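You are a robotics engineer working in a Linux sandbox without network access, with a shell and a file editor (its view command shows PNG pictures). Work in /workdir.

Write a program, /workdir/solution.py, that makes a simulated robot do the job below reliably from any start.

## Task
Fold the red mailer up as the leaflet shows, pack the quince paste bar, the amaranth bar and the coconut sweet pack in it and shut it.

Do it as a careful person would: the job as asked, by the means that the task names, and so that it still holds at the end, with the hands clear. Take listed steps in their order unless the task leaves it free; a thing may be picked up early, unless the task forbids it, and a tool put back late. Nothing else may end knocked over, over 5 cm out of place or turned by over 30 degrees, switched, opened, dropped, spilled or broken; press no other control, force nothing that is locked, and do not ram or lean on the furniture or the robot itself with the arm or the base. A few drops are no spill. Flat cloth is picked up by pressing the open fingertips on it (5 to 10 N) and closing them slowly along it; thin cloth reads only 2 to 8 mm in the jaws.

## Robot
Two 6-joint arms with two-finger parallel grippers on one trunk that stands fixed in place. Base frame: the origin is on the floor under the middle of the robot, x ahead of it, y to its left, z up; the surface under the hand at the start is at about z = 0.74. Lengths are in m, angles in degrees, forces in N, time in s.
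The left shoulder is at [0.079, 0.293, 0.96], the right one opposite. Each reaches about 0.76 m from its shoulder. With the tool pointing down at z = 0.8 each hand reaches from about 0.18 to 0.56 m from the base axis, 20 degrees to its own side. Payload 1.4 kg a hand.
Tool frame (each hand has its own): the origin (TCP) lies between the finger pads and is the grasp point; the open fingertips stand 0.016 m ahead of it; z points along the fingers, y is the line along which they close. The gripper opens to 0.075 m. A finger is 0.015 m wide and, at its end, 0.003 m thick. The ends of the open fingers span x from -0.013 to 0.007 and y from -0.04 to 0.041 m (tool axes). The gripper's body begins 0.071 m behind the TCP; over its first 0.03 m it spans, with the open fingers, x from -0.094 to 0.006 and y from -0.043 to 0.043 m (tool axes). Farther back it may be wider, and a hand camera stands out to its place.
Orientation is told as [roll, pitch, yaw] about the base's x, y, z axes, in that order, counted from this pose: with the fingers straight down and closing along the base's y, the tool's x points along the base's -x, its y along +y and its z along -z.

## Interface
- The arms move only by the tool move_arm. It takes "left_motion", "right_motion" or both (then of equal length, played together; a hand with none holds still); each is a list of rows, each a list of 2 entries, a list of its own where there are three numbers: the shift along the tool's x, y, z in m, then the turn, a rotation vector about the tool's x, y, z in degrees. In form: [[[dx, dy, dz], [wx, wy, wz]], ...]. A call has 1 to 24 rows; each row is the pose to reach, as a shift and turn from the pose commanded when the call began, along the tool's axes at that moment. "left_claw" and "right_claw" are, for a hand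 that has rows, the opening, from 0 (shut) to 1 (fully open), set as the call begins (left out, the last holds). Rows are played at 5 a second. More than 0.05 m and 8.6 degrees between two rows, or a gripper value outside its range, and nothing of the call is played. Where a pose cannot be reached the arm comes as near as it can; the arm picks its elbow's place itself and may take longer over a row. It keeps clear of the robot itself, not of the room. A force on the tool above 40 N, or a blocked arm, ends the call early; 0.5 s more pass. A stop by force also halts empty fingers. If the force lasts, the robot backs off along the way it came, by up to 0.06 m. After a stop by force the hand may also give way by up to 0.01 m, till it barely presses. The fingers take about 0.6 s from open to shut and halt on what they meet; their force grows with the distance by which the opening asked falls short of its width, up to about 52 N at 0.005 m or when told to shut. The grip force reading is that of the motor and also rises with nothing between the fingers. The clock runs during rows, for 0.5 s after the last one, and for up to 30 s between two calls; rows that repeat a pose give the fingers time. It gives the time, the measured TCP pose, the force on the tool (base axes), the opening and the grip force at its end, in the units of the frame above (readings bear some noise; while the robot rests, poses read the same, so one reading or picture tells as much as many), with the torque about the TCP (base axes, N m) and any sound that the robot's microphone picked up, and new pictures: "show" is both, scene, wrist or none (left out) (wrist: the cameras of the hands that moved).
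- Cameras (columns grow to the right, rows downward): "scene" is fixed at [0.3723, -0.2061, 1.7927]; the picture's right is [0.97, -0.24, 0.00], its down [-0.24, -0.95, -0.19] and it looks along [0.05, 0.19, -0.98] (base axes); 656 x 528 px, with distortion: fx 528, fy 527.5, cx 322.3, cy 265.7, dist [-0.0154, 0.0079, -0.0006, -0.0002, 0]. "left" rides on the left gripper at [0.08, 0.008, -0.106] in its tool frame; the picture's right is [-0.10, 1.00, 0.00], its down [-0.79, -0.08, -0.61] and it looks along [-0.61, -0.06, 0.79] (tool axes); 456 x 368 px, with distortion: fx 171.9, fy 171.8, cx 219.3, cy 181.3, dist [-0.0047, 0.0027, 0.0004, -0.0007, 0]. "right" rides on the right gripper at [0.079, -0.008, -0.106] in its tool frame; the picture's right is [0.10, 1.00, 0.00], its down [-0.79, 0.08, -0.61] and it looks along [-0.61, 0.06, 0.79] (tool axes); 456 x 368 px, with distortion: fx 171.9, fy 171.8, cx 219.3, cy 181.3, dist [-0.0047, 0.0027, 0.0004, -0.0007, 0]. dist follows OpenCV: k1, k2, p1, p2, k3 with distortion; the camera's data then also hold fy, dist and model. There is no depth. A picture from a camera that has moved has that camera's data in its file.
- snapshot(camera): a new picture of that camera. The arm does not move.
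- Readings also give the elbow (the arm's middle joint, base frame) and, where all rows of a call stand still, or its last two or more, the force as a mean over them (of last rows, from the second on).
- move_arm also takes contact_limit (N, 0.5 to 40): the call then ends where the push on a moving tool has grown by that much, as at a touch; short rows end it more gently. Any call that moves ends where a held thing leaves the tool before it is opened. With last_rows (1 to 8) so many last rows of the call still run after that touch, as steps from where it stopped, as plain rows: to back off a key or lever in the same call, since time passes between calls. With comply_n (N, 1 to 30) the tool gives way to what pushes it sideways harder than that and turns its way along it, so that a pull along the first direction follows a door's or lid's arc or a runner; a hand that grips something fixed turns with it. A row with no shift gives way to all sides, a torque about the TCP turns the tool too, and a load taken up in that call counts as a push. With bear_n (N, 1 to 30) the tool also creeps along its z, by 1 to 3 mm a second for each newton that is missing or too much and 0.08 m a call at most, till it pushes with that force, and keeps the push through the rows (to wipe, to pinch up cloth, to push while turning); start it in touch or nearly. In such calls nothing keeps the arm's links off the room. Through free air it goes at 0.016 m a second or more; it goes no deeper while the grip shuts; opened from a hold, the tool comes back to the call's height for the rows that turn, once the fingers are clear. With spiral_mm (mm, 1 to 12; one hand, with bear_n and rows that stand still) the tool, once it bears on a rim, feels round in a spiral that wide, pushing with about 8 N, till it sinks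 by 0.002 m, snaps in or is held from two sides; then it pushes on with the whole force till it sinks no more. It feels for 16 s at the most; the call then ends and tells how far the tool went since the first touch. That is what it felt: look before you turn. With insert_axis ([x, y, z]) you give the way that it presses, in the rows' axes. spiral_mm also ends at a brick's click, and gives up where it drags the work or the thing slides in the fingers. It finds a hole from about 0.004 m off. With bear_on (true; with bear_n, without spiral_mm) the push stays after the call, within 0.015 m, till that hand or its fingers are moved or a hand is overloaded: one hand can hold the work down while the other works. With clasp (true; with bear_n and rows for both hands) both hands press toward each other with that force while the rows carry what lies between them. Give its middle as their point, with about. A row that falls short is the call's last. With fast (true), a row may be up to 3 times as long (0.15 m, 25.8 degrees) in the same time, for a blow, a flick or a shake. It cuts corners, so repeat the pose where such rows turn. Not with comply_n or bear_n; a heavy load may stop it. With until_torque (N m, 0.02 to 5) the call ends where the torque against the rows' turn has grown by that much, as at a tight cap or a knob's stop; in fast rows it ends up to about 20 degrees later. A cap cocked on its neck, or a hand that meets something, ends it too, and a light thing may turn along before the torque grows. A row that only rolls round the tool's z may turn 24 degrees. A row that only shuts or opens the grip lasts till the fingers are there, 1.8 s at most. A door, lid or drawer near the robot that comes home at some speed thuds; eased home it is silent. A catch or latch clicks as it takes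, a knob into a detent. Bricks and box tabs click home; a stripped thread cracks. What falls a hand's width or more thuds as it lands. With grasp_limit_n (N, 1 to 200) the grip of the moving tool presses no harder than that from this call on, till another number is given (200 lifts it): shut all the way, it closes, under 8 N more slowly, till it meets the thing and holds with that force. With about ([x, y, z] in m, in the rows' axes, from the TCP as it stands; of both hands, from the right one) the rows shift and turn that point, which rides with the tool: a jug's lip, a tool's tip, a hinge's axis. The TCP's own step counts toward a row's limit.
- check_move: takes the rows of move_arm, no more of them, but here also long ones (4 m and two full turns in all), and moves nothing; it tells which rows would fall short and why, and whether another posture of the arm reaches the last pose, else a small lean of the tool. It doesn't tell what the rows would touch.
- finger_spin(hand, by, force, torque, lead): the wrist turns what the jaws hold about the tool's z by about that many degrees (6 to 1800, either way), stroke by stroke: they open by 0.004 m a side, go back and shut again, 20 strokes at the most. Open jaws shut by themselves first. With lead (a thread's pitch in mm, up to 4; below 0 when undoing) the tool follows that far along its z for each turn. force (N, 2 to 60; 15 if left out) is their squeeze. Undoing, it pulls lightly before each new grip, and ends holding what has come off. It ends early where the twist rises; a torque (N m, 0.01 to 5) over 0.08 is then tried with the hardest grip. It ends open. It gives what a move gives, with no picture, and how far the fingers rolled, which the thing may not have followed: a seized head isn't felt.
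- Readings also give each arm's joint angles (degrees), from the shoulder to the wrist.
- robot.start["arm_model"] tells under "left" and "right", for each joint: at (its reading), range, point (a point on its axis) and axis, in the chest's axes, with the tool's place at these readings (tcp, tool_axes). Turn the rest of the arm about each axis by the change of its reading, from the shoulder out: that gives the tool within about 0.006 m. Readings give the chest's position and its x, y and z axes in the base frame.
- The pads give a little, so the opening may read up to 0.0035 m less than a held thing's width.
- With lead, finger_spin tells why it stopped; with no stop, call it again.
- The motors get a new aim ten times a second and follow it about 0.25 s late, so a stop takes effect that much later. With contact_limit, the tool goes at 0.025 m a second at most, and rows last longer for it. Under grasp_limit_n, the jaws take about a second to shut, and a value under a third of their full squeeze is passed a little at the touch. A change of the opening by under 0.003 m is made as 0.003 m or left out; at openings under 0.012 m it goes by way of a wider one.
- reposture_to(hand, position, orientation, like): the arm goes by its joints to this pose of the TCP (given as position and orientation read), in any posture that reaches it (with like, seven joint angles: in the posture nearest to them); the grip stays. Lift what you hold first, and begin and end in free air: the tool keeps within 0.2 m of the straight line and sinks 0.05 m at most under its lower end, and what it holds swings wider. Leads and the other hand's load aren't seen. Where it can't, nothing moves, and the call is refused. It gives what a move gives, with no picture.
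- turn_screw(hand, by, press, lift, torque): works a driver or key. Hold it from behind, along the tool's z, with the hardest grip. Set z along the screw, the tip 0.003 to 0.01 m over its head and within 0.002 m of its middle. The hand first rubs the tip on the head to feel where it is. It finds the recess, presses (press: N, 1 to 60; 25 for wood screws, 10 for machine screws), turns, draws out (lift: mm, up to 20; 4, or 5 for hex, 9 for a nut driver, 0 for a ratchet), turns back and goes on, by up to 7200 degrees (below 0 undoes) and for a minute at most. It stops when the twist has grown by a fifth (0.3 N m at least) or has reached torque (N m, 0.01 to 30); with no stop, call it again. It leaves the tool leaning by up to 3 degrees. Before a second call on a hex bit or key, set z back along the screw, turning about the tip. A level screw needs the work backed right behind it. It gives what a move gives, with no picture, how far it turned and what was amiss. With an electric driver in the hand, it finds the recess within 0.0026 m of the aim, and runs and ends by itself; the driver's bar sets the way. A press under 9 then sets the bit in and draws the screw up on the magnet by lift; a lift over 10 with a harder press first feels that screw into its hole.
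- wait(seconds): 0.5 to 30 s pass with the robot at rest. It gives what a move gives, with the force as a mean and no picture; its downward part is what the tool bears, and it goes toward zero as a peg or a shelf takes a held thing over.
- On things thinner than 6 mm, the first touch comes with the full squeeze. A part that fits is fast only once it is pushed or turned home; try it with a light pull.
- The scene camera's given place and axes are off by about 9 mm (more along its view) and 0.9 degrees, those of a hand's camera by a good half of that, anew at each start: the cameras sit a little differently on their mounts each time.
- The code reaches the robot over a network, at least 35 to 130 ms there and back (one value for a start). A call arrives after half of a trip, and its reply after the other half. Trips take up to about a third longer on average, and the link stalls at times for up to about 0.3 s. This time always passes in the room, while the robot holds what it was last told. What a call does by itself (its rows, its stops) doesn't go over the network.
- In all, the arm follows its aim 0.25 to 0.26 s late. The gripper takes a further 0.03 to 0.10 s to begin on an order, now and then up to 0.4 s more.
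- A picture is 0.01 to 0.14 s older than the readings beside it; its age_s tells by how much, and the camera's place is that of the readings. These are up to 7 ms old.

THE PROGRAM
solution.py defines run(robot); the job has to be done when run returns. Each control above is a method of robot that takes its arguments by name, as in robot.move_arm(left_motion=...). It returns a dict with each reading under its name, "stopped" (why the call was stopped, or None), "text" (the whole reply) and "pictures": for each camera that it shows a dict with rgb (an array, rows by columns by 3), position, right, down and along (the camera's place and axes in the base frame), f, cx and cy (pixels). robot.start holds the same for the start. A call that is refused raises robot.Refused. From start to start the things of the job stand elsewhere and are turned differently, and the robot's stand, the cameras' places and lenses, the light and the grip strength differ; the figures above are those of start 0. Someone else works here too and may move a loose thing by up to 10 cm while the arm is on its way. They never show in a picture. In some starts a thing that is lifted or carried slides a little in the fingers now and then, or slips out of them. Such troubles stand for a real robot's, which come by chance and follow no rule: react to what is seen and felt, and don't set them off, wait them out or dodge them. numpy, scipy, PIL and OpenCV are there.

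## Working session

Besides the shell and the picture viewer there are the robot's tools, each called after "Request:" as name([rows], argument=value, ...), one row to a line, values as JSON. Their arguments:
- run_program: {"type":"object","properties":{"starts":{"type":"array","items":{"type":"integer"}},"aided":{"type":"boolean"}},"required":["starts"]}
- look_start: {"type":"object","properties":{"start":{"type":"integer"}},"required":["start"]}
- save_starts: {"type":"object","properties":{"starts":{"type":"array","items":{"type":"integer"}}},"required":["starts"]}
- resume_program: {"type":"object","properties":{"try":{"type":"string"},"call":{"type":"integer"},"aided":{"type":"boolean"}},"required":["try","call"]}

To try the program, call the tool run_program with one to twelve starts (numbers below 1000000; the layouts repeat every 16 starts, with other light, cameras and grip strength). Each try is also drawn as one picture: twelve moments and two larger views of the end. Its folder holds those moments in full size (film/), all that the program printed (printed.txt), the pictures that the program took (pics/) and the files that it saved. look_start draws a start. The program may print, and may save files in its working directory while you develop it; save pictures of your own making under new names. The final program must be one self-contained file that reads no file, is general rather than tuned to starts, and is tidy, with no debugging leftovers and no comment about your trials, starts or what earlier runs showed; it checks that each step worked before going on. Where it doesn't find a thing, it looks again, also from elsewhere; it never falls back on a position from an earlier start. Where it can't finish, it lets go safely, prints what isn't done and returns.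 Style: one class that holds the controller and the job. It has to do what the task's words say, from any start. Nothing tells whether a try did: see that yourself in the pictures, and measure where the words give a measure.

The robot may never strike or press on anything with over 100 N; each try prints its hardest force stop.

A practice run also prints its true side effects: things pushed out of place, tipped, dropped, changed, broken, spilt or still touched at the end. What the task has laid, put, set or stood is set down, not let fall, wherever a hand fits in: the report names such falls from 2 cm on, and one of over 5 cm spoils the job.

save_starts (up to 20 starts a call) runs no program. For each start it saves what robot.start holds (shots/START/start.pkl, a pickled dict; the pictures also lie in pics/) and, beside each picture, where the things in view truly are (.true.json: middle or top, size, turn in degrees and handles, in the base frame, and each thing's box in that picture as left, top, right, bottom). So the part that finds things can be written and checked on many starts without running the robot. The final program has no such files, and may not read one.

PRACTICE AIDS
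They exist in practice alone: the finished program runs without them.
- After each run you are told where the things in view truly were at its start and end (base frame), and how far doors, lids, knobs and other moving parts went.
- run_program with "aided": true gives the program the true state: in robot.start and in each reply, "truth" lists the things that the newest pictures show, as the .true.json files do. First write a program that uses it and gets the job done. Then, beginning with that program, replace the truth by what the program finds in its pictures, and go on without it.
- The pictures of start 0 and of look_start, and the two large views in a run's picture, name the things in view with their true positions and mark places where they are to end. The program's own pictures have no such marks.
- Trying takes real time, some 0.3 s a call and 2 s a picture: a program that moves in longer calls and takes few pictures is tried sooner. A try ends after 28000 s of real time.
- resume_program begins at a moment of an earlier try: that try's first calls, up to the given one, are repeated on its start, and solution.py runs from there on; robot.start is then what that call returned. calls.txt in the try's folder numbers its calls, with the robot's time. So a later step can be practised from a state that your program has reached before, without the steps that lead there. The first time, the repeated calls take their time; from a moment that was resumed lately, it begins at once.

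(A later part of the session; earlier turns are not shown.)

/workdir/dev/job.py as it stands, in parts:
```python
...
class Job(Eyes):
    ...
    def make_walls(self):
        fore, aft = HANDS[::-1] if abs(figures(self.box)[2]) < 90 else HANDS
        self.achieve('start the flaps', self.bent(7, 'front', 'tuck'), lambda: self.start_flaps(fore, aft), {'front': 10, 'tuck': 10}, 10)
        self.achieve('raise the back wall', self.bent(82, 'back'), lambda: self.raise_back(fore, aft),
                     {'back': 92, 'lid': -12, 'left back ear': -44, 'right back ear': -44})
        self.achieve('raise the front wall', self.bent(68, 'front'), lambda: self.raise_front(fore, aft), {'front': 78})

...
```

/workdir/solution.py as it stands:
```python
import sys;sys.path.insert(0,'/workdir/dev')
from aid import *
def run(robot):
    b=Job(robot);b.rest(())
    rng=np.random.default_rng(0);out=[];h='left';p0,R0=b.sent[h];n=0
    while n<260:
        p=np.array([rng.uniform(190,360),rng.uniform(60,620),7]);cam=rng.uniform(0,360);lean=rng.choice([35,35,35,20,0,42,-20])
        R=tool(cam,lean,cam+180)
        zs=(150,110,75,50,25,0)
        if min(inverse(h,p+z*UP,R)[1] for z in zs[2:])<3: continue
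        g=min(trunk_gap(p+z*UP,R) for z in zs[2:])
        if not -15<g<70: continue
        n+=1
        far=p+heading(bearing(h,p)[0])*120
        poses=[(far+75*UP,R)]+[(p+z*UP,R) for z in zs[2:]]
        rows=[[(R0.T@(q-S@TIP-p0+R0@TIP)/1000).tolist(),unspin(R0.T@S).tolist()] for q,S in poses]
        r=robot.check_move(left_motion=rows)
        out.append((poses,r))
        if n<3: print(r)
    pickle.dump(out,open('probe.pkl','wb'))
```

```bash
cd /workdir; sed -n '/def crease_side/,/def fold_wing/p' dev/job.py | tail -42
```

```text
            return
        self.both({other: [([-s * 55, -55, 68], rot('x', -10) @ holder)], hand: [at(238, 8, 0)]}, step=20, hold=1);self.show(other,'lift')
        self.go(hand, at(170, 8, 0), step=15);self.show(hand,'under')
        self.go(other, ([-s * 55, -59, 32], holder), step=15);self.show(hand,'lowered')
        self.go(hand, *[around(98, 0, radius, a, min(24, a / 2)) for radius, a in ((74, 16), (75, 32), (77, 50))], step=20);self.show(hand,'half')
        self.go(hand, around(98, 0, 80, 70), around(98, 0, 86, 90), step=20);self.show(hand,'up')
        self.go(hand, *[around(90, 58, 44, a) for a in (95, 120, 145, 165)], step=20)
        self.show(hand,'over')
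        self.go(hand, at(70, 98), at(120, 100), at(168, 80))
        self.show(hand,'off')

    def roll_side(self, hand):
        def at(*args):
            return self.beside(hand, *args)
        self.go(hand, at(168, 75, 75, 75), at(165, 48, 75, 75), claw=75)
        self.go(hand, at(99, 48, 75, 75), step=20);self.show(hand,'backed')
        self.go(hand, at(99, 48, 68, 52), at(99, 48, 0, 52), claw=52);self.show(hand,'rolled')
        self.go(hand, at(99, 35, 0, 40), claw=40, step=8);self.show(hand,'down')
        self.go(hand, at(99, 22, 0, 33), at(99, 11, 0, 33), claw=33, step=8);self.show(hand,'down')
        self.clicks = 0
        for _ in range(4):
            if self.opening(hand) > 11:
                self.go(hand, at(100, 11, 0, 26), claw=26, hold=1)
                self.go(hand, at(99, 12, 0, 9), at(99, 15, 0, 9), claw=0, grasp_limit_n=200, hold=3);self.show(hand,'shut')
            if self.clicks < 2 and self.opening(hand) <= 11:
                self.go(hand, at(104, 20, 0, 20), at(104, 32, 0, 20), claw=20, hold=1)
                self.go(hand, at(99, 32, 0, 9), claw=0, grasp_limit_n=16, hold=3)
                self.go(hand, at(99, 17, 0, 9), step=4);self.show(hand,'drag')
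            if self.clicks >= 2:
                break
        self.go(hand, at(110, 28, 0, 30), at(110, 100, 0, 30), claw=30, grasp_limit_n=200)

    def fold_side(self, hand):
        self.crease_side(hand, OTHER[hand])
        self.roll_side(hand)
        if self.clicks >= 2:
            folded = {f'{hand} {name}': angle for name, angle in SIDE_FOLDED.items()} | {'front': 89, 'back': 89}
            self.bend.update(folded)
            self.locked.update(folded)
        self.let_go(OTHER[hand])

    def fold_wing(self, hand, other):
```

```bash
cd /workdir; python - <<'E'
s=open('dev/job.py').read()
s=s.replace("{'back': 92, 'lid': -12, 'left back ear': -44, 'right back ear': -44}","{'back': 95, 'lid': -13, 'tuck': 8, 'left back ear': -44, 'right back ear': -44}")
open('dev/job.py','w').write(s)
E
cp dev/stub.py solution.py; cat solution.py
```

```text
import sys
sys.path.insert(0,'/workdir/dev')
from aid import *
def run(robot): quiet(robot)
```

Request:
run_program(starts=[39,41,47,49,52,53,54,55,56,60,61,62], aided=true)

```text
start 39: the program ran to its end; ended at 641 s after 424 calls; force stops 1, the hardest at 40 N; side effects: none; picture: runs/100_start39/film.png
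truly, at the start (base frame, m): red mailer middle [0.407, 0.125, 0.741], turned 125.0 degrees; quince paste bar middle [0.263, 0.486, 0.75], turned 134.0 degrees; red mailer inside top [0.404, 0.123, 0.743], turned 125.0 degrees; amaranth bar middle [0.407, 0.454, 0.749], turned -173.0 degrees; coconut sweet pack middle [0.4, -0.289, 0.749], turned -179.0 degrees; red mailer lid middle [0.264, 0.025, 0.741], turned to -0.0 degrees (shut 90.0, open 0.0); red mailer tuck flap middle [0.196, -0.022, 0.741], turned to -0.0 degrees (shut 90.0, open 0.0); red mailer back wall middle [0.335, 0.074, 0.741], turned to -0.0 degrees (shut 90.0, open 0.0); red mailer left lid wing middle [0.325, -0.065, 0.741], turned to 0.0 degrees (shut 90.0, open 0.0); red mailer right inner wall middle [0.297, 0.282, 0.741], turned to 0.0 degrees (shut 90.0, open 0.0); red mailer right lid wing middle [0.201, 0.113, 0.741], turned to 0.0 degrees (shut 90.0, open 0.0); red mailer left back ear middle [0.405, -0.024, 0.741], turned to 0.0 degrees (shut 90.0, open 0.0); red mailer right wall top middle [0.316, 0.256, 0.741], turned to 0.0 degrees (shut 90.0, open 0.0); red mailer right outer wall middle [0.334, 0.229, 0.741], turned to -0.0 degrees (shut 90.0, open 0.0); red mailer right back ear middle [0.267, 0.174, 0.741], turned to 0.0 degrees (shut 90.0, open 0.0); red mailer right front ear middle [0.409, 0.274, 0.741], turned to -0.0 degrees (shut 90.0, open 0.0)
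truly, at the end (base frame, m): red mailer left wall top middle [0.358, 0.091, 0.8], turned to 81.4 degrees (shut 90.0, open 0.0); red mailer right wall top middle [0.398, -0.096, 0.8], turned to 80.3 degrees (shut 90.0, open 0.0); red mailer left outer wall middle [0.358, 0.094, 0.771], turned to 89.6 degrees (shut 90.0, open 0.0); red mailer left inner wall middle [0.359, 0.087, 0.772], turned to 97.8 degrees (shut 90.0, open 0.0); red mailer left lid wing middle [0.361, 0.083, 0.776], turned to 90.3 degrees (shut 90.0, open 0.0); red mailer right outer wall middle [0.398, -0.099, 0.771], turned to 89.6 degrees (shut 90.0, open 0.0); red mailer right inner wall middle [0.397, -0.092, 0.772], turned to 98.9 degrees (shut 90.0, open 0.0); red mailer front wall middle [0.32, -0.015, 0.77], turned to 89.5 degrees (shut 90.0, open 0.0); red mailer tuck flap middle [0.323, -0.014, 0.769], turned to 88.0 degrees (shut 90.0, open 0.0); red mailer lid middle [0.379, -0.002, 0.797], turned to 91.5 degrees (shut 90.0, open 0.0); red mailer back wall middle [0.435, 0.009, 0.771], turned to 90.8 degrees (shut 90.0, open 0.0)
truly, parts that move: red mailer lid turns from 90 (shut) to 0 (open) degrees: -0 at the start, -31.8 to 91.5 on the way, 91.5 at the end; red mailer tuck flap turns from 90 (shut) to 0 (open) degrees: -0 at the start, -7 to 103.3 on the way, 88 at the end; red mailer back wall turns from 90 (shut) to 0 (open) degrees: -0 at the start, -0.1 to 161.1 on the way, 90.8 at the end; red mailer left lid wing turns from 90 (shut) to 0 (open) degrees: 0 at the start, 0 to 172 on the way, 90.3 at the end; red mailer right inner wall turns from 90 (shut) to 0 (open) degrees: 0 at the start, 0 to 110.1 on the way, 98.9 at the end; red mailer right lid wing turns from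 90 (shut) to 0 (open) degrees: 0 at the start, 0 to 172 on the way, 90.7 at the end; red mailer left back ear turns from 90 (shut) to 0 (open) degrees: 0 at the start, -78.6 to 133.7 on the way, 89.5 at the end; red mailer right wall top turns from 90 (shut) to 0 (open) degrees: 0 at the start, 0 to 91.9 on the way, 80.3 at the end
retries {'set the box straight': 2}
   ># 97 stopped in row 5 (left hand): the force on the tool passed its limit at 40 N (the readings are from after the stop);
The mailer is folded, packed and shut.
L=92 T=88 li=98 lw=90 ri=99 rw=91 |-0,1,0 r-0,0,0 qui 53,5,13 y2 t0 | ama -58,4,12 y-1 t0 | coc -2,3,12 y-1 t0 |

start 41: the program ran to its end; ended at 489 s after 332 calls; force stops 1, the hardest at 50 N; side effects: none; picture: runs/100_start41/film.png
truly, at the start (base frame, m): red mailer middle [0.428, 0.205, 0.741], turned -58.0 degrees; quince paste bar middle [0.291, 0.439, 0.75], turned -42.0 degrees; red mailer inside top [0.431, 0.207, 0.743], turned -58.0 degrees; amaranth bar middle [0.466, 0.524, 0.749], turned 162.0 degrees; coconut sweet pack middle [0.379, -0.205, 0.749], turned 129.0 degrees; red mailer left front ear middle [0.29, 0.262, 0.741], turned to -0.0 degrees (shut 90.0, open 0.0); red mailer left inner wall middle [0.326, 0.367, 0.741], turned to 0.0 degrees (shut 90.0, open 0.0); red mailer left wall top middle [0.343, 0.34, 0.741], turned to 0.0 degrees (shut 90.0, open 0.0); red mailer left outer wall middle [0.36, 0.313, 0.741], turned to -0.0 degrees (shut 90.0, open 0.0); red mailer right front ear middle [0.418, 0.056, 0.741], turned to -0.0 degrees (shut 90.0, open 0.0); red mailer front wall middle [0.353, 0.158, 0.741], turned to 0.0 degrees (shut 90.0, open 0.0); red mailer left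 back ear middle [0.437, 0.353, 0.741], turned to 0.0 degrees (shut 90.0, open 0.0); red mailer right outer wall middle [0.495, 0.096, 0.741], turned to -0.0 degrees (shut 90.0, open 0.0); red mailer right wall top middle [0.512, 0.069, 0.741], turned to 0.0 degrees (shut 90.0, open 0.0); red mailer back wall middle [0.502, 0.251, 0.741], turned to -0.0 degrees (shut 90.0, open 0.0); red mailer right inner wall middle [0.529, 0.042, 0.741], turned to 0.0 degrees (shut 90.0, open 0.0)
truly, at the end (base frame, m): red mailer middle [0.407, 0.011, 0.741], turned -83.0 degrees; quince paste bar middle [0.291, 0.439, 0.75], turned -42.0 degrees; red mailer inside top [0.411, 0.011, 0.743], turned -83.0 degrees; amaranth bar middle [0.466, 0.524, 0.749], turned 162.0 degrees; coconut sweet pack middle [0.427, -0.38, 0.749], turned 89.0 degrees; red mailer left lid wing middle [0.477, 0.128, 0.855], turned to 0.1 degrees (shut 90.0, open 0.0); red mailer left front ear middle [0.355, 0.108, 0.773], turned to 73.2 degrees (shut 90.0, open 0.0); red mailer left inner wall middle [0.384, 0.201, 0.742], turned to -0.0 degrees (shut 90.0, open 0.0); red mailer right inner wall middle [0.429, -0.17, 0.77], turned to -0.3 degrees (shut 90.0, open 0.0); red mailer right front ear middle [0.376, -0.105, 0.773], turned to 50.9 degrees (shut 90.0, open 0.0); red mailer left wall top middle [0.388, 0.17, 0.742], turned to 0.0 degrees (shut 90.0, open 0.0); red mailer left outer wall middle [0.392, 0.137, 0.742], turned to 0.1 degrees (shut 90.0, open 0.0); red mailer left back ear middle [0.431, 0.116, 0.771], turned to 74.2 degrees (shut 90.0, open 0.0); red mailer right wall top middle [0.426, -0.147, 0.748], turned to 40.0 degrees (shut 90.0, open 0.0); red mailer right lid wing middle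 [0.502, -0.087, 0.855], turned to 0.7 degrees (shut 90.0, open 0.0); red mailer right outer wall middle [0.422, -0.116, 0.744], turned to 4.1 degrees (shut 90.0, open 0.0)
truly, parts that move: red mailer left front ear turns from 90 (shut) to 0 (open) degrees: -0 at the start, -5.4 to 133.2 on the way, 73.2 at the end; red mailer left inner wall turns from 90 (shut) to 0 (open) degrees: 0 at the start, 0 to 0 on the way, -0 at the end; red mailer left wall top turns from 90 (shut) to 0 (open) degrees: 0 at the start, 0 to 0 on the way, 0 at the end; red mailer left outer wall turns from 90 (shut) to 0 (open) degrees: -0 at the start, -0 to 1.5 on the way, 0.1 at the end; red mailer right front ear turns from 90 (shut) to 0 (open) degrees: -0 at the start, -5.4 to 126.8 on the way, 50.9 at the end; red mailer front wall turns from 90 (shut) to 0 (open) degrees: 0 at the start, 0 to 137.3 on the way, 79 at the end; red mailer left back ear turns from 90 (shut) to 0 (open) degrees: 0 at the start, -78.9 to 134.4 on the way, 74.2 at the end; red mailer right outer wall turns from 90 (shut) to 0 (open) degrees: -0 at the start, -0 to 22.9 on the way, 4.1 at the end
retries {'start the flaps': 2, 'lock the right side': 3}
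   ># 239 stopped in row 2 (right hand): the force on the tool passed its limit at 50 N (the readings are from after the stop
While trying to lock the right side: the right hand was stopped on its way.
Stopped: could not lock the right side. Not done: lock the sides; pack the sweets; fold the wings and the tuck flap; shut the
L=-14 T=4 li=-0 lw=0 ri=-0 rw=1 |-0,-1,0 r-0,0,-0 qui -439,-65,9 y41 t0 | ama -503,119,9 y65 t0 | coc 390,-27,9 y-8 t0 |

start 47: the program ran to its end; ended at 694 s after 456 calls; force stops 0; side effects: none; picture: runs/100_start47/film.png
truly, at the start (base frame, m): red mailer middle [0.441, -0.004, 0.741], turned -87.0 degrees; quince paste bar middle [0.324, 0.201, 0.75], turned 129.0 degrees; red mailer inside top [0.445, -0.004, 0.743], turned -87.0 degrees; amaranth bar middle [0.493, 0.351, 0.749], turned -5.0 degrees; coconut sweet pack middle [0.405, -0.345, 0.749], turned -13.0 degrees; red mailer right front ear middle [0.36, -0.13, 0.741], turned to -0.0 degrees (shut 90.0, open 0.0); red mailer left front ear middle [0.348, 0.112, 0.741], turned to -0.0 degrees (shut 90.0, open 0.0); red mailer left inner wall middle [0.431, 0.187, 0.741], turned to 0.0 degrees (shut 90.0, open 0.0); red mailer left wall top middle [0.432, 0.155, 0.741], turned to 0.0 degrees (shut 90.0, open 0.0); red mailer left outer wall middle [0.434, 0.123, 0.741], turned to -0.0 degrees (shut 90.0, open 0.0); red mailer front wall middle [0.353, -0.009, 0.741], turned to 0.0 degrees (shut 90.0, open 0.0); red mailer right outer wall middle [0.447, -0.132, 0.741], turned to -0.0 degrees (shut 90.0, open 0.0); red mailer right wall top middle [0.449, -0.164, 0.741], turned to 0.0 degrees (shut 90.0, open 0.0); red mailer right inner wall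 middle [0.451, -0.196, 0.741], turned to 0.0 degrees (shut 90.0, open 0.0); red mailer left back ear middle [0.521, 0.121, 0.741], turned to 0.0 degrees (shut 90.0, open 0.0); red mailer right back ear middle [0.533, -0.121, 0.741], turned to 0.0 degrees (shut 90.0, open 0.0)
truly, at the end (base frame, m): red mailer left wall top middle [0.356, 0.096, 0.8], turned to 80.7 degrees (shut 90.0, open 0.0); red mailer right wall top middle [0.394, -0.091, 0.8], turned to 79.2 degrees (shut 90.0, open 0.0); red mailer left outer wall middle [0.356, 0.099, 0.771], turned to 89.6 degrees (shut 90.0, open 0.0); red mailer left inner wall middle [0.357, 0.092, 0.772], turned to 98.5 degrees (shut 90.0, open 0.0); red mailer left lid wing middle [0.358, 0.087, 0.776], turned to 90.8 degrees (shut 90.0, open 0.0); red mailer right outer wall middle [0.395, -0.094, 0.771], turned to 89.6 degrees (shut 90.0, open 0.0); red mailer right lid wing middle [0.393, -0.083, 0.776], turned to 90.2 degrees (shut 90.0, open 0.0); red mailer right inner wall middle [0.394, -0.087, 0.772], turned to 100.0 degrees (shut 90.0, open 0.0); red mailer front wall middle [0.317, -0.009, 0.77], turned to 89.3 degrees (shut 90.0, open 0.0); red mailer tuck flap middle [0.32, -0.009, 0.769], turned to 88.3 degrees (shut 90.0, open 0.0); red mailer lid middle [0.376, 0.003, 0.797], turned to 91.3 degrees (shut 90.0, open 0.0); red mailer back wall middle [0.433, 0.014, 0.771], turned to 91.1 degrees (shut 90.0, open 0.0)
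truly, parts that move: red mailer right front ear turns from 90 (shut) to 0 (open) degrees: -0 at the start, -17 to 134.9 on the way, 89.5 at the end; red mailer left front ear turns from 90 (shut) to 0 (open) degrees: -0 at the start, -17 to 136.1 on the way, 89.5 at the end; red mailer left inner wall turns from 90 (shut) to 0 (open) degrees: 0 at the start, 0 to 110.3 on the way, 98.5 at the end; red mailer left wall top turns from 90 (shut) to 0 (open) degrees: 0 at the start, 0 to 99.2 on the way, 80.7 at the end; red mailer left outer wall turns from 90 (shut) to 0 (open) degrees: -0 at the start, -0 to 90.4 on the way, 89.6 at the end; red mailer front wall turns from 90 (shut) to 0 (open) degrees: 0 at the start, 0 to 142.5 on the way, 89.3 at the end; red mailer right outer wall turns from 90 (shut) to 0 (open) degrees: -0 at the start, -0.1 to 90.4 on the way, 89.6 at the end; red mailer right wall top turns from 90 (shut) to 0 (open) degrees: 0 at the start, -0.2 to 89.3 on the way, 79.2 at the end
retries {'start the flaps': 2, 'set the box straight': 3}
The mailer is folded, packed and shut.
L=91 T=88 li=98 lw=91 ri=100 rw=90 |-1,1,0 r-0,0,0 qui 52,2,13 y4 t0 | ama -58,6,12 y-2 t0 | coc -3,1,12 y1 t0 |

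start 49: the program ran to its end; ended at 693 s after 475 calls; force stops 0; side effects: none; picture: runs/100_start49/film.png
truly, at the start (base frame, m): red mailer middle [0.465, -0.091, 0.741], turned 28.0 degrees; quince paste bar middle [0.363, 0.27, 0.75], turned -73.0 degrees; red mailer inside top [0.464, -0.088, 0.743], turned 28.0 degrees; amaranth bar middle [0.551, 0.309, 0.749], turned 145.0 degrees; coconut sweet pack middle [0.444, -0.336, 0.749], turned 18.0 degrees; red mailer left back ear middle [0.318, -0.071, 0.741], turned to 0.0 degrees (shut 90.0, open 0.0); red mailer left wall top middle [0.324, -0.165, 0.741], turned to 0.0 degrees (shut 90.0, open 0.0); red mailer left outer wall middle [0.353, -0.15, 0.741], turned to -0.0 degrees (shut 90.0, open 0.0); red mailer left inner wall middle [0.296, -0.18, 0.741], turned to 0.0 degrees (shut 90.0, open 0.0); red mailer tuck flap middle [0.346, 0.137, 0.741], turned to -0.0 degrees (shut 90.0, open 0.0); red mailer lid middle [0.384, 0.063, 0.741], turned to -0.0 degrees (shut 90.0, open 0.0); red mailer left front ear middle [0.399, -0.224, 0.741], turned to -0.0 degrees (shut 90.0, open 0.0); red mailer left lid wing middle [0.288, 0.014, 0.741], turned to 0.0 degrees (shut 90.0, open 0.0); red mailer back wall middle [0.424, -0.013, 0.741], turned to -0.0 degrees (shut 90.0, open 0.0); red mailer right lid wing middle [0.48, 0.115, 0.741], turned to 0.0 degrees (shut 90.0, open 0.0); red mailer front wall middle [0.506, -0.169, 0.741], turned to 0.0 degrees (shut 90.0, open 0.0)
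truly, at the end (base frame, m): red mailer middle [0.371, -0.002, 0.741], turned -78.0 degrees; red mailer left wall top middle [0.352, 0.092, 0.8], turned to 82.9 degrees (shut 90.0, open 0.0); red mailer right wall top middle [0.391, -0.095, 0.8], turned to 79.3 degrees (shut 90.0, open 0.0); red mailer left outer wall middle [0.351, 0.095, 0.771], turned to 89.6 degrees (shut 90.0, open 0.0); red mailer left lid wing middle [0.354, 0.084, 0.776], turned to 90.0 degrees (shut 90.0, open 0.0); red mailer left inner wall middle [0.352, 0.088, 0.772], turned to 96.3 degrees (shut 90.0, open 0.0); red mailer right outer wall middle [0.391, -0.098, 0.771], turned to 89.6 degrees (shut 90.0, open 0.0); red mailer right lid wing middle [0.389, -0.087, 0.776], turned to 90.1 degrees (shut 90.0, open 0.0); red mailer right inner wall middle [0.39, -0.091, 0.772], turned to 99.9 degrees (shut 90.0, open 0.0); red mailer front wall middle [0.313, -0.014, 0.77], turned to 89.5 degrees (shut 90.0, open 0.0); red mailer tuck flap middle [0.316, -0.013, 0.769], turned to 88.1 degrees (shut 90.0, open 0.0); red mailer lid middle [0.372, -0.002, 0.797], turned to 91.5 degrees (shut 90.0, open 0.0); red mailer back wall middle [0.428, 0.01, 0.771], turned to 90.9 degrees (shut 90.0, open 0.0)
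truly, parts that move: red mailer left back ear turns from 90 (shut) to 0 (open) degrees: 0 at the start, -78.2 to 133.9 on the way, 89.5 at the end; red mailer left wall top turns from 90 (shut) to 0 (open) degrees: 0 at the start, 0 to 99.5 on the way, 82.9 at the end; red mailer left outer wall turns from 90 (shut) to 0 (open) degrees: -0 at the start, -0 to 90.4 on the way, 89.6 at the end; red mailer left inner wall turns from 90 (shut) to 0 (open) degrees: 0 at the start, 0 to 110.6 on the way, 96.3 at the end; red mailer tuck flap turns from 90 (shut) to 0 (open) degrees: -0 at the start, -0 to 107.2 on the way, 88.1 at the end; red mailer lid turns from 90 (shut) to 0 (open) degrees: -0 at the start, -29.7 to 91.5 on the way, 91.5 at the end; red mailer left front ear turns from 90 (shut) to 0 (open) degrees: -0 at the start, -13.4 to 131.8 on the way, 89.5 at the end; red mailer left lid wing turns from 90 (shut) to 0 (open) degrees: 0 at the start, 0 to 172 on the way, 90 at the end
retries {'start the flaps': 2, 'set the box straight': 3, 'pack the coconut sweet pack': 2}
The mailer is folded, packed and shut.
L=92 T=88 li=96 lw=90 ri=100 rw=90 |0,1,-0 r-0,-0,0 qui 55,3,13 y1 t0 | ama -57,3,12 y0 t0 | coc -2,1,12 y0 t0 |

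start 52: the program ran to its end; ended at 681 s after 438 calls; force stops 0; side effects: none; picture: runs/100_start52/film.png
truly, at the start (base frame, m): red mailer middle [0.508, 0.201, 0.741], turned -162.0 degrees; quince paste bar middle [0.399, 0.447, 0.75], turned 147.0 degrees; red mailer inside top [0.509, 0.197, 0.743], turned -162.0 degrees; amaranth bar middle [0.631, 0.394, 0.749], turned -125.0 degrees; coconut sweet pack middle [0.408, -0.181, 0.749], turned 136.0 degrees; red mailer right inner wall middle [0.326, 0.141, 0.741], turned to 0.0 degrees (shut 90.0, open 0.0); red mailer right back ear middle [0.42, 0.081, 0.741], turned to 0.0 degrees (shut 90.0, open 0.0); red mailer right wall top middle [0.356, 0.151, 0.741], turned to 0.0 degrees (shut 90.0, open 0.0); red mailer right lid wing middle [0.46, 0.0, 0.741], turned to 0.0 degrees (shut 90.0, open 0.0); red mailer right outer wall middle [0.387, 0.161, 0.741], turned to -0.0 degrees (shut 90.0, open 0.0); red mailer right front ear middle [0.366, 0.246, 0.741], turned to -0.0 degrees (shut 90.0, open 0.0); red mailer front wall middle [0.481, 0.284, 0.741], turned to 0.0 degrees (shut 90.0, open 0.0); red mailer back wall middle [0.536, 0.117, 0.741], turned to -0.0 degrees (shut 90.0, open 0.0); red mailer lid middle [0.562, 0.035, 0.741], turned to -0.0 degrees (shut 90.0, open 0.0); red mailer tuck flap middle [0.588, -0.044, 0.741], turned to -0.0 degrees (shut 90.0, open 0.0); red mailer left front ear middle [0.596, 0.321, 0.741], turned to -0.0 degrees (shut 90.0, open 0.0)
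truly, at the end (base frame, m): red mailer left wall top middle [0.364, 0.092, 0.8], turned to 81.1 degrees (shut 90.0, open 0.0); red mailer right wall top middle [0.404, -0.094, 0.8], turned to 82.1 degrees (shut 90.0, open 0.0); red mailer left outer wall middle [0.363, 0.095, 0.771], turned to 89.6 degrees (shut 90.0, open 0.0); red mailer left inner wall middle [0.365, 0.088, 0.772], turned to 98.1 degrees (shut 90.0, open 0.0); red mailer left lid wing middle [0.366, 0.084, 0.776], turned to 90.3 degrees (shut 90.0, open 0.0); red mailer right outer wall middle [0.404, -0.097, 0.771], turned to 89.6 degrees (shut 90.0, open 0.0); red mailer right inner wall middle [0.403, -0.09, 0.772], turned to 97.2 degrees (shut 90.0, open 0.0); red mailer front wall middle [0.326, -0.013, 0.77], turned to 89.4 degrees (shut 90.0, open 0.0); red mailer tuck flap middle [0.329, -0.013, 0.769], turned to 88.0 degrees (shut 90.0, open 0.0); red mailer lid middle [0.385, -0.001, 0.797], turned to 91.5 degrees (shut 90.0, open 0.0); red mailer back wall middle [0.441, 0.011, 0.771], turned to 90.8 degrees (shut 90.0, open 0.0)
truly, parts that move: red mailer right inner wall turns from 90 (shut) to 0 (open) degrees: 0 at the start, 0 to 108.9 on the way, 97.2 at the end; red mailer right back ear turns from 90 (shut) to 0 (open) degrees: 0 at the start, -78.9 to 129.8 on the way, 89.5 at the end; red mailer right wall top turns from 90 (shut) to 0 (open) degrees: 0 at the start, 0 to 97.8 on the way, 82.1 at the end; red mailer right lid wing turns from 90 (shut) to 0 (open) degrees: 0 at the start, 0 to 172 on the way, 90.2 at the end; red mailer right outer wall turns from 90 (shut) to 0 (open) degrees: -0 at the start, -0.1 to 90.4 on the way, 89.6 at the end; red mailer right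 front ear turns from 90 (shut) to 0 (open) degrees: -0 at the start, -17 to 130.5 on the way, 89.5 at the end; red mailer front wall turns from 90 (shut) to 0 (open) degrees: 0 at the start, 0 to 142.4 on the way, 89.4 at the end; red mailer back wall turns from 90 (shut) to 0 (open) degrees: -0 at the start, -0.1 to 161.9 on the way, 90.8 at the end
retries {'set the box straight': 3}
The mailer is folded, packed and shut.
L=92 T=88 li=98 lw=90 ri=97 rw=90 |0,0,-0 r-0,0,-0 qui 55,5,13 y3 t0 | ama -55,14,12 y2 t0 | coc 0,6,12 y1 t0 |

start 53: the program ran to its end; ended at 666 s after 453 calls; force stops 0; side effects: none; picture: runs/100_start53/film.png
truly, at the start (base frame, m): red mailer middle [0.453, 0.074, 0.741], turned 69.0 degrees; quince paste bar middle [0.362, 0.413, 0.75], turned 158.0 degrees; red mailer inside top [0.45, 0.075, 0.743], turned 69.0 degrees; amaranth bar middle [0.476, 0.407, 0.749], turned 61.0 degrees; coconut sweet pack middle [0.346, -0.312, 0.749], turned -16.0 degrees; red mailer right lid wing middle [0.327, 0.237, 0.741], turned to 0.0 degrees (shut 90.0, open 0.0); red mailer right back ear middle [0.415, 0.217, 0.741], turned to 0.0 degrees (shut 90.0, open 0.0); red mailer right inner wall middle [0.521, 0.253, 0.741], turned to 0.0 degrees (shut 90.0, open 0.0); red mailer right wall top middle [0.509, 0.223, 0.741], turned to 0.0 degrees (shut 90.0, open 0.0); red mailer right outer wall middle [0.498, 0.193, 0.741], turned to -0.0 degrees (shut 90.0, open 0.0); red mailer lid middle [0.29, 0.135, 0.741], turned to -0.0 degrees (shut 90.0, open 0.0); red mailer tuck flap middle [0.212, 0.164, 0.741], turned to -0.0 degrees (shut 90.0, open 0.0); red mailer back wall middle [0.371, 0.105, 0.741], turned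 to -0.0 degrees (shut 90.0, open 0.0); red mailer right front ear middle [0.577, 0.157, 0.741], turned to -0.0 degrees (shut 90.0, open 0.0); red mailer left inner wall middle [0.386, -0.106, 0.741], turned to 0.0 degrees (shut 90.0, open 0.0); red mailer left lid wing middle [0.251, 0.034, 0.741], turned to 0.0 degrees (shut 90.0, open 0.0)
truly, at the end (base frame, m): red mailer left wall top middle [0.36, 0.091, 0.8], turned to 80.3 degrees (shut 90.0, open 0.0); red mailer right wall top middle [0.398, -0.096, 0.8], turned to 82.3 degrees (shut 90.0, open 0.0); red mailer left outer wall middle [0.359, 0.094, 0.771], turned to 89.6 degrees (shut 90.0, open 0.0); red mailer left inner wall middle [0.361, 0.087, 0.772], turned to 98.9 degrees (shut 90.0, open 0.0); red mailer left lid wing middle [0.362, 0.082, 0.776], turned to 90.5 degrees (shut 90.0, open 0.0); red mailer right outer wall middle [0.398, -0.099, 0.771], turned to 89.6 degrees (shut 90.0, open 0.0); red mailer right inner wall middle [0.397, -0.092, 0.772], turned to 96.9 degrees (shut 90.0, open 0.0); red mailer front wall middle [0.321, -0.014, 0.77], turned to 89.4 degrees (shut 90.0, open 0.0); red mailer tuck flap middle [0.324, -0.014, 0.769], turned to 88.1 degrees (shut 90.0, open 0.0); red mailer lid middle [0.379, -0.003, 0.797], turned to 91.4 degrees (shut 90.0, open 0.0); red mailer back wall middle [0.436, 0.009, 0.771], turned to 90.9 degrees (shut 90.0, open 0.0)
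truly, parts that move: red mailer right lid wing turns from 90 (shut) to 0 (open) degrees: 0 at the start, 0 to 172 on the way, 90.3 at the end; red mailer right back ear turns from 90 (shut) to 0 (open) degrees: 0 at the start, -77.7 to 132.3 on the way, 89.5 at the end; red mailer right inner wall turns from 90 (shut) to 0 (open) degrees: 0 at the start, 0 to 109.2 on the way, 96.9 at the end; red mailer right wall top turns from 90 (shut) to 0 (open) degrees: 0 at the start, 0 to 98.9 on the way, 82.3 at the end; red mailer right outer wall turns from 90 (shut) to 0 (open) degrees: -0 at the start, -0 to 90.4 on the way, 89.6 at the end; red mailer lid turns from 90 (shut) to 0 (open) degrees: -0 at the start, -28.9 to 91.5 on the way, 91.4 at the end; red mailer tuck flap turns from 90 (shut) to 0 (open) degrees: -0 at the start, -0 to 112.8 on the way, 88.1 at the end; red mailer back wall turns from 90 (shut) to 0 (open) degrees: -0 at the start, -0 to 160.8 on the way, 90.9 at the end
retries {'start the flaps': 3, 'set the box straight': 2}
The mailer is folded, packed and shut.
L=91 T=88 li=99 lw=90 ri=97 rw=90 |-0,1,-0 r0,0,0 qui 52,8,13 y2 t0 | ama -59,3,12 y-1 t0 | coc -3,2,12 y1 t0 |

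start 54: the program ran to its end; ended at 645 s after 444 calls; force stops 1, the hardest at 40 N; side effects: none; picture: runs/100_start54/film.png
truly, at the start (base frame, m): red mailer middle [0.502, -0.119, 0.741], turned 38.0 degrees; quince paste bar middle [0.54, 0.263, 0.75], turned -155.0 degrees; red mailer inside top [0.5, -0.116, 0.743], turned 38.0 degrees; amaranth bar middle [0.428, 0.212, 0.749], turned -106.0 degrees; coconut sweet pack middle [0.398, -0.41, 0.749], turned -45.0 degrees; red mailer left inner wall middle [0.351, -0.237, 0.741], turned to 0.0 degrees (shut 90.0, open 0.0); red mailer left wall top middle [0.376, -0.217, 0.741], turned to 0.0 degrees (shut 90.0, open 0.0); red mailer left outer wall middle [0.402, -0.198, 0.741], turned to -0.0 degrees (shut 90.0, open 0.0); red mailer left back ear middle [0.353, -0.125, 0.741], turned to 0.0 degrees (shut 90.0, open 0.0); red mailer left front ear middle [0.46, -0.262, 0.741], turned to -0.0 degrees (shut 90.0, open 0.0); red mailer tuck flap middle [0.344, 0.084, 0.741], turned to -0.0 degrees (shut 90.0, open 0.0); red mailer left lid wing middle [0.309, -0.047, 0.741], turned to 0.0 degrees (shut 90.0, open 0.0); red mailer lid middle [0.395, 0.018, 0.741], turned to -0.0 degrees (shut 90.0, open 0.0); red mailer back wall middle [0.448, -0.05, 0.741], turned to -0.0 degrees (shut 90.0, open 0.0); red mailer front wall middle [0.556, -0.188, 0.741], turned to 0.0 degrees (shut 90.0, open 0.0); red mailer right lid wing middle [0.48, 0.086, 0.741], turned to 0.0 degrees (shut 90.0, open 0.0)
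truly, at the end (base frame, m): red mailer left wall top middle [0.358, 0.093, 0.8], turned to 83.1 degrees (shut 90.0, open 0.0); red mailer right wall top middle [0.397, -0.093, 0.8], turned to 81.1 degrees (shut 90.0, open 0.0); red mailer left outer wall middle [0.357, 0.096, 0.771], turned to 89.6 degrees (shut 90.0, open 0.0); red mailer left lid wing middle [0.36, 0.085, 0.776], turned to 90.5 degrees (shut 90.0, open 0.0); red mailer left inner wall middle [0.359, 0.089, 0.772], turned to 96.1 degrees (shut 90.0, open 0.0); red mailer right outer wall middle [0.398, -0.097, 0.771], turned to 89.6 degrees (shut 90.0, open 0.0); red mailer right inner wall middle [0.396, -0.09, 0.772], turned to 98.1 degrees (shut 90.0, open 0.0); red mailer front wall middle [0.32, -0.012, 0.77], turned to 89.6 degrees (shut 90.0, open 0.0); red mailer lid middle [0.378, 0.0, 0.797], turned to 91.5 degrees (shut 90.0, open 0.0); red mailer tuck flap middle [0.322, -0.012, 0.769], turned to 88.0 degrees (shut 90.0, open 0.0); red mailer back wall middle [0.435, 0.012, 0.771], turned to 90.8 degrees (shut 90.0, open 0.0)
truly, parts that move: red mailer left inner wall turns from 90 (shut) to 0 (open) degrees: 0 at the start, 0 to 108.2 on the way, 96.1 at the end; red mailer left wall top turns from 90 (shut) to 0 (open) degrees: 0 at the start, -0.1 to 99.6 on the way, 83.1 at the end; red mailer left outer wall turns from 90 (shut) to 0 (open) degrees: -0 at the start, -0 to 90.4 on the way, 89.6 at the end; red mailer left back ear turns from 90 (shut) to 0 (open) degrees: 0 at the start, -77.8 to 134.4 on the way, 89.5 at the end; red mailer left front ear turns from 90 (shut) to 0 (open) degrees: -0 at the start, -12.8 to 132.6 on the way, 89.5 at the end; red mailer tuck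 flap turns from 90 (shut) to 0 (open) degrees: -0 at the start, -2.5 to 101.8 on the way, 88 at the end; red mailer left lid wing turns from 90 (shut) to 0 (open) degrees: 0 at the start, 0 to 172 on the way, 90.5 at the end; red mailer lid turns from 90 (shut) to 0 (open) degrees: -0 at the start, -30.8 to 91.5 on the way, 91.5 at the end
retries {'start the flaps': 2, 'set the box straight': 2}
   ># 225 stopped in row 3 (left hand): the force on the tool passed its limit at 40 N (the readings are from after the stop)
The mailer is folded, packed and shut.
L=92 T=88 li=96 lw=90 ri=98 rw=90 |0,-0,-0 r0,-0,0 qui 54,4,13 y3 t0 | ama -56,5,12 y-1 t0 | coc -1,5,12 y0 t0 |

start 55: the program ran to its end; ended at 652 s after 440 calls; force stops 1, the hardest at 40 N; side effects: none; picture: runs/100_start55/film.png
truly, at the start (base frame, m): red mailer middle [0.407, 0.125, 0.741], turned 125.0 degrees; quince paste bar middle [0.263, 0.486, 0.75], turned 134.0 degrees; red mailer inside top [0.404, 0.123, 0.743], turned 125.0 degrees; amaranth bar middle [0.407, 0.454, 0.749], turned -173.0 degrees; coconut sweet pack middle [0.4, -0.289, 0.749], turned -179.0 degrees; red mailer lid middle [0.264, 0.025, 0.741], turned to -0.0 degrees (shut 90.0, open 0.0); red mailer left lid wing middle [0.325, -0.065, 0.741], turned to 0.0 degrees (shut 90.0, open 0.0); red mailer right front ear middle [0.409, 0.274, 0.741], turned to -0.0 degrees (shut 90.0, open 0.0); red mailer tuck flap middle [0.196, -0.022, 0.741], turned to -0.0 degrees (shut 90.0, open 0.0); red mailer right inner wall middle [0.297, 0.282, 0.741], turned to 0.0 degrees (shut 90.0, open 0.0); red mailer right wall top middle [0.316, 0.256, 0.741], turned to 0.0 degrees (shut 90.0, open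 0.0); red mailer right outer wall middle [0.334, 0.229, 0.741], turned to -0.0 degrees (shut 90.0, open 0.0); red mailer back wall middle [0.335, 0.074, 0.741], turned to -0.0 degrees (shut 90.0, open 0.0); red mailer left back ear middle [0.405, -0.024, 0.741], turned to 0.0 degrees (shut 90.0, open 0.0); red mailer right lid wing middle [0.201, 0.113, 0.741], turned to 0.0 degrees (shut 90.0, open 0.0); red mailer right back ear middle [0.267, 0.174, 0.741], turned to 0.0 degrees (shut 90.0, open 0.0)
truly, at the end (base frame, m): red mailer left wall top middle [0.356, 0.09, 0.8], turned to 82.2 degrees (shut 90.0, open 0.0); red mailer right wall top middle [0.397, -0.096, 0.8], turned to 80.0 degrees (shut 90.0, open 0.0); red mailer left outer wall middle [0.355, 0.093, 0.771], turned to 89.6 degrees (shut 90.0, open 0.0); red mailer left lid wing middle [0.358, 0.082, 0.776], turned to 89.9 degrees (shut 90.0, open 0.0); red mailer left inner wall middle [0.357, 0.086, 0.772], turned to 97.0 degrees (shut 90.0, open 0.0); red mailer right outer wall middle [0.398, -0.099, 0.771], turned to 89.6 degrees (shut 90.0, open 0.0); red mailer right inner wall middle [0.397, -0.092, 0.772], turned to 99.2 degrees (shut 90.0, open 0.0); red mailer front wall middle [0.319, -0.016, 0.77], turned to 89.6 degrees (shut 90.0, open 0.0); red mailer tuck flap middle [0.322, -0.015, 0.769], turned to 88.0 degrees (shut 90.0, open 0.0); red mailer lid middle [0.377, -0.003, 0.797], turned to 91.5 degrees (shut 90.0, open 0.0); red mailer back wall middle [0.434, 0.01, 0.771], turned to 90.8 degrees (shut 90.0, open 0.0)
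truly, parts that move: red mailer lid turns from 90 (shut) to 0 (open) degrees: -0 at the start, -30.6 to 91.5 on the way, 91.5 at the end; red mailer left lid wing turns from 90 (shut) to 0 (open) degrees: 0 at the start, 0 to 172 on the way, 89.9 at the end; red mailer right front ear turns from 90 (shut) to 0 (open) degrees: -0 at the start, -8.5 to 134.1 on the way, 89.5 at the end; red mailer tuck flap turns from 90 (shut) to 0 (open) degrees: -0 at the start, -0.4 to 104.2 on the way, 88 at the end; red mailer right inner wall turns from 90 (shut) to 0 (open) degrees: 0 at the start, 0 to 110.9 on the way, 99.2 at the end; red mailer right wall top turns from 90 (shut) to 0 (open) degrees: 0 at the start, 0 to 87.7 on the way, 80 at the end; red mailer right outer wall turns from 90 (shut) to 0 (open) degrees: -0 at the start, -0.1 to 90.5 on the way, 89.6 at the end; red mailer back wall turns from 90 (shut) to 0 (open) degrees: -0 at the start, -0 to 161 on the way, 90.8 at the end
retries {'start the flaps': 2, 'set the box straight': 2}
   ># 97 stopped in row 5 (left hand): the force on the tool passed its limit at 40 N (the readings are from after the stop);
The mailer is folded, packed and shut.
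L=92 T=88 li=97 lw=90 ri=99 rw=90 |-0,1,-0 r-0,-0,0 qui 50,5,13 y1 t0 | ama -60,2,12 y-3 t0 | coc -4,0,12 y0 t0 |

start 56: the program ran to its end; ended at 685 s after 465 calls; force stops 0; side effects: none; picture: runs/100_start56/film.png
truly, at the start (base frame, m): red mailer middle [0.425, -0.064, 0.741], turned 65.0 degrees; quince paste bar middle [0.378, 0.181, 0.75], turned -160.0 degrees; red mailer inside top [0.421, -0.063, 0.743], turned 65.0 degrees; amaranth bar middle [0.422, 0.346, 0.749], turned 33.0 degrees; coconut sweet pack middle [0.334, -0.391, 0.749], turned -149.0 degrees; red mailer right lid wing middle [0.312, 0.109, 0.741], turned to 0.0 degrees (shut 90.0, open 0.0); red mailer right back ear middle [0.398, 0.082, 0.741], turned to 0.0 degrees (shut 90.0, open 0.0); red mailer lid middle [0.267, 0.01, 0.741], turned to -0.0 degrees (shut 90.0, open 0.0); red mailer back wall middle [0.345, -0.027, 0.741], turned to -0.0 degrees (shut 90.0, open 0.0); red mailer left back ear middle [0.295, -0.137, 0.741], turned to 0.0 degrees (shut 90.0, open 0.0); red mailer tuck flap middle [0.192, 0.045, 0.741], turned to -0.0 degrees (shut 90.0, open 0.0); red mailer left outer wall middle [0.37, -0.18, 0.741], turned to -0.0 degrees (shut 90.0, open 0.0); red mailer left wall top middle [0.356, -0.209, 0.741], turned to 0.0 degrees (shut 90.0, open 0.0); red mailer left inner wall middle [0.343, -0.238, 0.741], turned to 0.0 degrees (shut 90.0, open 0.0); red mailer left lid wing middle [0.22, -0.087, 0.741], turned to 0.0 degrees (shut 90.0, open 0.0); red mailer right outer wall middle [0.479, 0.051, 0.741], turned to -0.0 degrees (shut 90.0, open 0.0)
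truly, at the end (base frame, m): red mailer left wall top middle [0.359, 0.092, 0.8], turned to 81.0 degrees (shut 90.0, open 0.0); red mailer right wall top middle [0.397, -0.095, 0.8], turned to 80.3 degrees (shut 90.0, open 0.0); red mailer left outer wall middle [0.359, 0.095, 0.771], turned to 89.6 degrees (shut 90.0, open 0.0); red mailer left lid wing middle [0.361, 0.084, 0.776], turned to 90.3 degrees (shut 90.0, open 0.0); red mailer left inner wall middle [0.36, 0.088, 0.772], turned to 98.2 degrees (shut 90.0, open 0.0); red mailer right outer wall middle [0.398, -0.098, 0.771], turned to 89.6 degrees (shut 90.0, open 0.0); red mailer right lid wing middle [0.396, -0.087, 0.776], turned to 89.7 degrees (shut 90.0, open 0.0); red mailer right inner wall middle [0.396, -0.091, 0.772], turned to 98.9 degrees (shut 90.0, open 0.0); red mailer front wall middle [0.32, -0.013, 0.77], turned to 89.5 degrees (shut 90.0, open 0.0); red mailer tuck flap middle [0.323, -0.013, 0.77], turned to 88.4 degrees (shut 90.0, open 0.0); red mailer lid middle [0.379, -0.001, 0.798], turned to 91.1 degrees (shut 90.0, open 0.0); red mailer back wall middle [0.436, 0.01, 0.771], turned to 90.7 degrees (shut 90.0, open 0.0)
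truly, parts that move: red mailer right lid wing turns from 90 (shut) to 0 (open) degrees: 0 at the start, 0 to 172 on the way, 89.7 at the end; red mailer right back ear turns from 90 (shut) to 0 (open) degrees: 0 at the start, -78.6 to 131.9 on the way, 89.5 at the end; red mailer lid turns from 90 (shut) to 0 (open) degrees: -0 at the start, -29.4 to 91.1 on the way, 91.1 at the end; red mailer back wall turns from 90 (shut) to 0 (open) degrees: -0 at the start, -0 to 161.1 on the way, 90.7 at the end; red mailer left back ear turns from 90 (shut) to 0 (open) degrees: 0 at the start, -78.6 to 133.4 on the way, 89.5 at the end; red mailer tuck flap turns from 90 (shut) to 0 (open) degrees: -0 at the start, -0 to 105.2 on the way, 88.4 at the end; red mailer left outer wall turns from 90 (shut) to 0 (open) degrees: -0 at the start, -0 to 90.4 on the way, 89.6 at the end; red mailer left wall top turns from 90 (shut) to 0 (open) degrees: 0 at the start, 0 to 99.6 on the way, 81 at the end
retries {'start the flaps': 2, 'set the box straight': 3}
The mailer is folded, packed and shut.
L=91 T=88 li=98 lw=90 ri=99 rw=90 |-0,0,0 r-0,0,0 qui 56,10,13 y4 t0 | ama -55,8,12 y-1 t0 | coc 0,4,12 y1 t0 |

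start 60: the program ran to its end; ended at 654 s after 436 calls; force stops 0; side effects: none; picture: runs/100_start60/film.png
truly, at the start (base frame, m): red mailer middle [0.386, 0.015, 0.741], turned -84.0 degrees; quince paste bar middle [0.333, 0.281, 0.75], turned -149.0 degrees; red mailer inside top [0.39, 0.016, 0.743], turned -84.0 degrees; amaranth bar middle [0.581, 0.278, 0.749], turned 22.0 degrees; coconut sweet pack middle [0.531, -0.208, 0.749], turned -17.0 degrees; red mailer right front ear middle [0.314, -0.115, 0.741], turned to -0.0 degrees (shut 90.0, open 0.0); red mailer right outer wall middle [0.401, -0.112, 0.741], turned to -0.0 degrees (shut 90.0, open 0.0); red mailer front wall middle [0.299, 0.005, 0.741], turned to 0.0 degrees (shut 90.0, open 0.0); red mailer right wall top middle [0.404, -0.144, 0.741], turned to 0.0 degrees (shut 90.0, open 0.0); red mailer right inner wall middle [0.408, -0.175, 0.741], turned to 0.0 degrees (shut 90.0, open 0.0); red mailer right back ear middle [0.486, -0.096, 0.741], turned to 0.0 degrees (shut 90.0, open 0.0); red mailer back wall middle [0.474, 0.025, 0.741], turned to -0.0 degrees (shut 90.0, open 0.0); red mailer left front ear middle [0.287, 0.126, 0.741], turned to -0.0 degrees (shut 90.0, open 0.0); red mailer left outer wall middle [0.372, 0.142, 0.741], turned to -0.0 degrees (shut 90.0, open 0.0); red mailer right lid wing middle [0.573, -0.073, 0.741], turned to 0.0 degrees (shut 90.0, open 0.0); red mailer lid middle [0.56, 0.034, 0.741], turned to -0.0 degrees (shut 90.0, open 0.0)
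truly, at the end (base frame, m): red mailer middle [0.392, -0.004, 0.741], turned -89.0 degrees; quince paste bar middle [0.394, -0.055, 0.753], turned -88.0 degrees; red mailer inside top [0.396, -0.004, 0.743], turned -89.0 degrees; amaranth bar middle [0.396, 0.055, 0.752], turned 88.0 degrees; coconut sweet pack middle [0.395, 0.0, 0.752], turned -89.0 degrees; red mailer left lid wing middle [0.459, 0.104, 0.858], turned to 15.6 degrees (shut 90.0, open 0.0); red mailer right lid wing middle [0.447, -0.09, 0.862], turned to 89.8 degrees (shut 90.0, open 0.0); red mailer right wall top middle [0.394, -0.099, 0.8], turned to 80.6 degrees (shut 90.0, open 0.0); red mailer left wall top middle [0.39, 0.091, 0.8], turned to 79.9 degrees (shut 90.0, open 0.0); red mailer right outer wall middle [0.394, -0.103, 0.771], turned to 89.6 degrees (shut 90.0, open 0.0); red mailer left outer wall middle [0.39, 0.094, 0.771], turned to 89.6 degrees (shut 90.0, open 0.0); red mailer right inner wall middle [0.393, -0.096, 0.772], turned to 98.6 degrees (shut 90.0, open 0.0); red mailer left inner wall middle [0.391, 0.087, 0.772], turned to 99.3 degrees (shut 90.0, open 0.0); red mailer tuck flap middle [0.485, -0.003, 0.935], turned to 8.0 degrees (shut 90.0, open 0.0); red mailer front wall middle [0.333, -0.005, 0.77], turned to 89.4 degrees (shut 90.0, open 0.0); red mailer lid middle [0.466, -0.003, 0.855], turned to -15.4 degrees (shut 90.0, open 0.0)
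truly, parts that move: red mailer right front ear turns from 90 (shut) to 0 (open) degrees: -0 at the start, -11.7 to 132.8 on the way, 89.5 at the end; red mailer right outer wall turns from 90 (shut) to 0 (open) degrees: -0 at the start, -0.1 to 90.4 on the way, 89.6 at the end; red mailer front wall turns from 90 (shut) to 0 (open) degrees: 0 at the start, 0 to 140.4 on the way, 89.4 at the end; red mailer right wall top turns from 90 (shut) to 0 (open) degrees: 0 at the start, 0 to 98.1 on the way, 80.6 at the end; red mailer right inner wall turns from 90 (shut) to 0 (open) degrees: 0 at the start, 0 to 111.5 on the way, 98.6 at the end; red mailer right back ear turns from 90 (shut) to 0 (open) degrees: 0 at the start, -78.8 to 132.7 on the way, 89.5 at the end; red mailer back wall turns from 90 (shut) to 0 (open) degrees: -0 at the start, -0 to 161.4 on the way, 90 at the end; red mailer left front ear turns from 90 (shut) to 0 (open) degrees: -0 at the start, -11.7 to 134.6 on the way, 89.5 at the end
retries {'start the flaps': 2, 'fold the left wing': 3}
Stopped: could not fold the left wing. Not done: fold the wings and the tuck flap; shut the lid.
L=-15 T=8 li=99 lw=16 ri=99 rw=90 |0,-1,-0 r0,0,0 qui 51,1,13 y1 t0 | ama -59,5,12 y-3 t0 | coc -4,3,12 y-0 t0 |

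start 61: the program ran to its end; ended at 713 s after 486 calls; force stops 0; side effects: none; picture: runs/100_start61/film.png
truly, at the start (base frame, m): red mailer middle [0.547, 0.09, 0.741], turned 95.0 degrees; quince paste bar middle [0.352, 0.322, 0.75], turned 163.0 degrees; red mailer inside top [0.543, 0.09, 0.743], turned 95.0 degrees; amaranth bar middle [0.446, 0.421, 0.749], turned -103.0 degrees; coconut sweet pack middle [0.452, -0.249, 0.749], turned -139.0 degrees; red mailer right lid wing middle [0.363, 0.184, 0.741], turned to 0.0 degrees (shut 90.0, open 0.0); red mailer right back ear middle [0.45, 0.204, 0.741], turned to 0.0 degrees (shut 90.0, open 0.0); red mailer left lid wing middle [0.38, -0.032, 0.741], turned to 0.0 degrees (shut 90.0, open 0.0); red mailer tuck flap middle [0.29, 0.069, 0.741], turned to -0.0 degrees (shut 90.0, open 0.0); red mailer lid middle [0.373, 0.076, 0.741], turned to -0.0 degrees (shut 90.0, open 0.0); red mailer right wall top middle [0.533, 0.249, 0.741], turned to 0.0 degrees (shut 90.0, open 0.0); red mailer right outer wall middle [0.536, 0.217, 0.741], turned to -0.0 degrees (shut 90.0, open 0.0); red mailer right inner wall middle [0.531, 0.281, 0.741], turned to 0.0 degrees (shut 90.0, open 0.0); red mailer back wall middle [0.459, 0.083, 0.741], turned to -0.0 degrees (shut 90.0, open 0.0); red mailer left back ear middle [0.47, -0.038, 0.741], turned to 0.0 degrees (shut 90.0, open 0.0); red mailer right front ear middle [0.623, 0.218, 0.741], turned to -0.0 degrees (shut 90.0, open 0.0)
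truly, at the end (base frame, m): red mailer middle [0.378, 0.002, 0.741], turned -79.0 degrees; red mailer left wall top middle [0.359, 0.095, 0.8], turned to 81.5 degrees (shut 90.0, open 0.0); red mailer right wall top middle [0.397, -0.092, 0.8], turned to 82.7 degrees (shut 90.0, open 0.0); red mailer left outer wall middle [0.359, 0.098, 0.771], turned to 89.6 degrees (shut 90.0, open 0.0); red mailer left lid wing middle [0.361, 0.087, 0.776], turned to 90.1 degrees (shut 90.0, open 0.0); red mailer left inner wall middle [0.36, 0.091, 0.772], turned to 97.7 degrees (shut 90.0, open 0.0); red mailer right outer wall middle [0.398, -0.095, 0.771], turned to 89.6 degrees (shut 90.0, open 0.0); red mailer right lid wing middle [0.396, -0.084, 0.776], turned to 90.2 degrees (shut 90.0, open 0.0); red mailer right inner wall middle [0.396, -0.088, 0.772], turned to 96.5 degrees (shut 90.0, open 0.0); red mailer lid middle [0.379, 0.002, 0.797], turned to 91.5 degrees (shut 90.0, open 0.0); red mailer front wall middle [0.32, -0.01, 0.77], turned to 89.6 degrees (shut 90.0, open 0.0); red mailer tuck flap middle [0.323, -0.01, 0.769], turned to 88.0 degrees (shut 90.0, open 0.0); red mailer back wall middle [0.436, 0.013, 0.771], turned to 90.8 degrees (shut 90.0, open 0.0)
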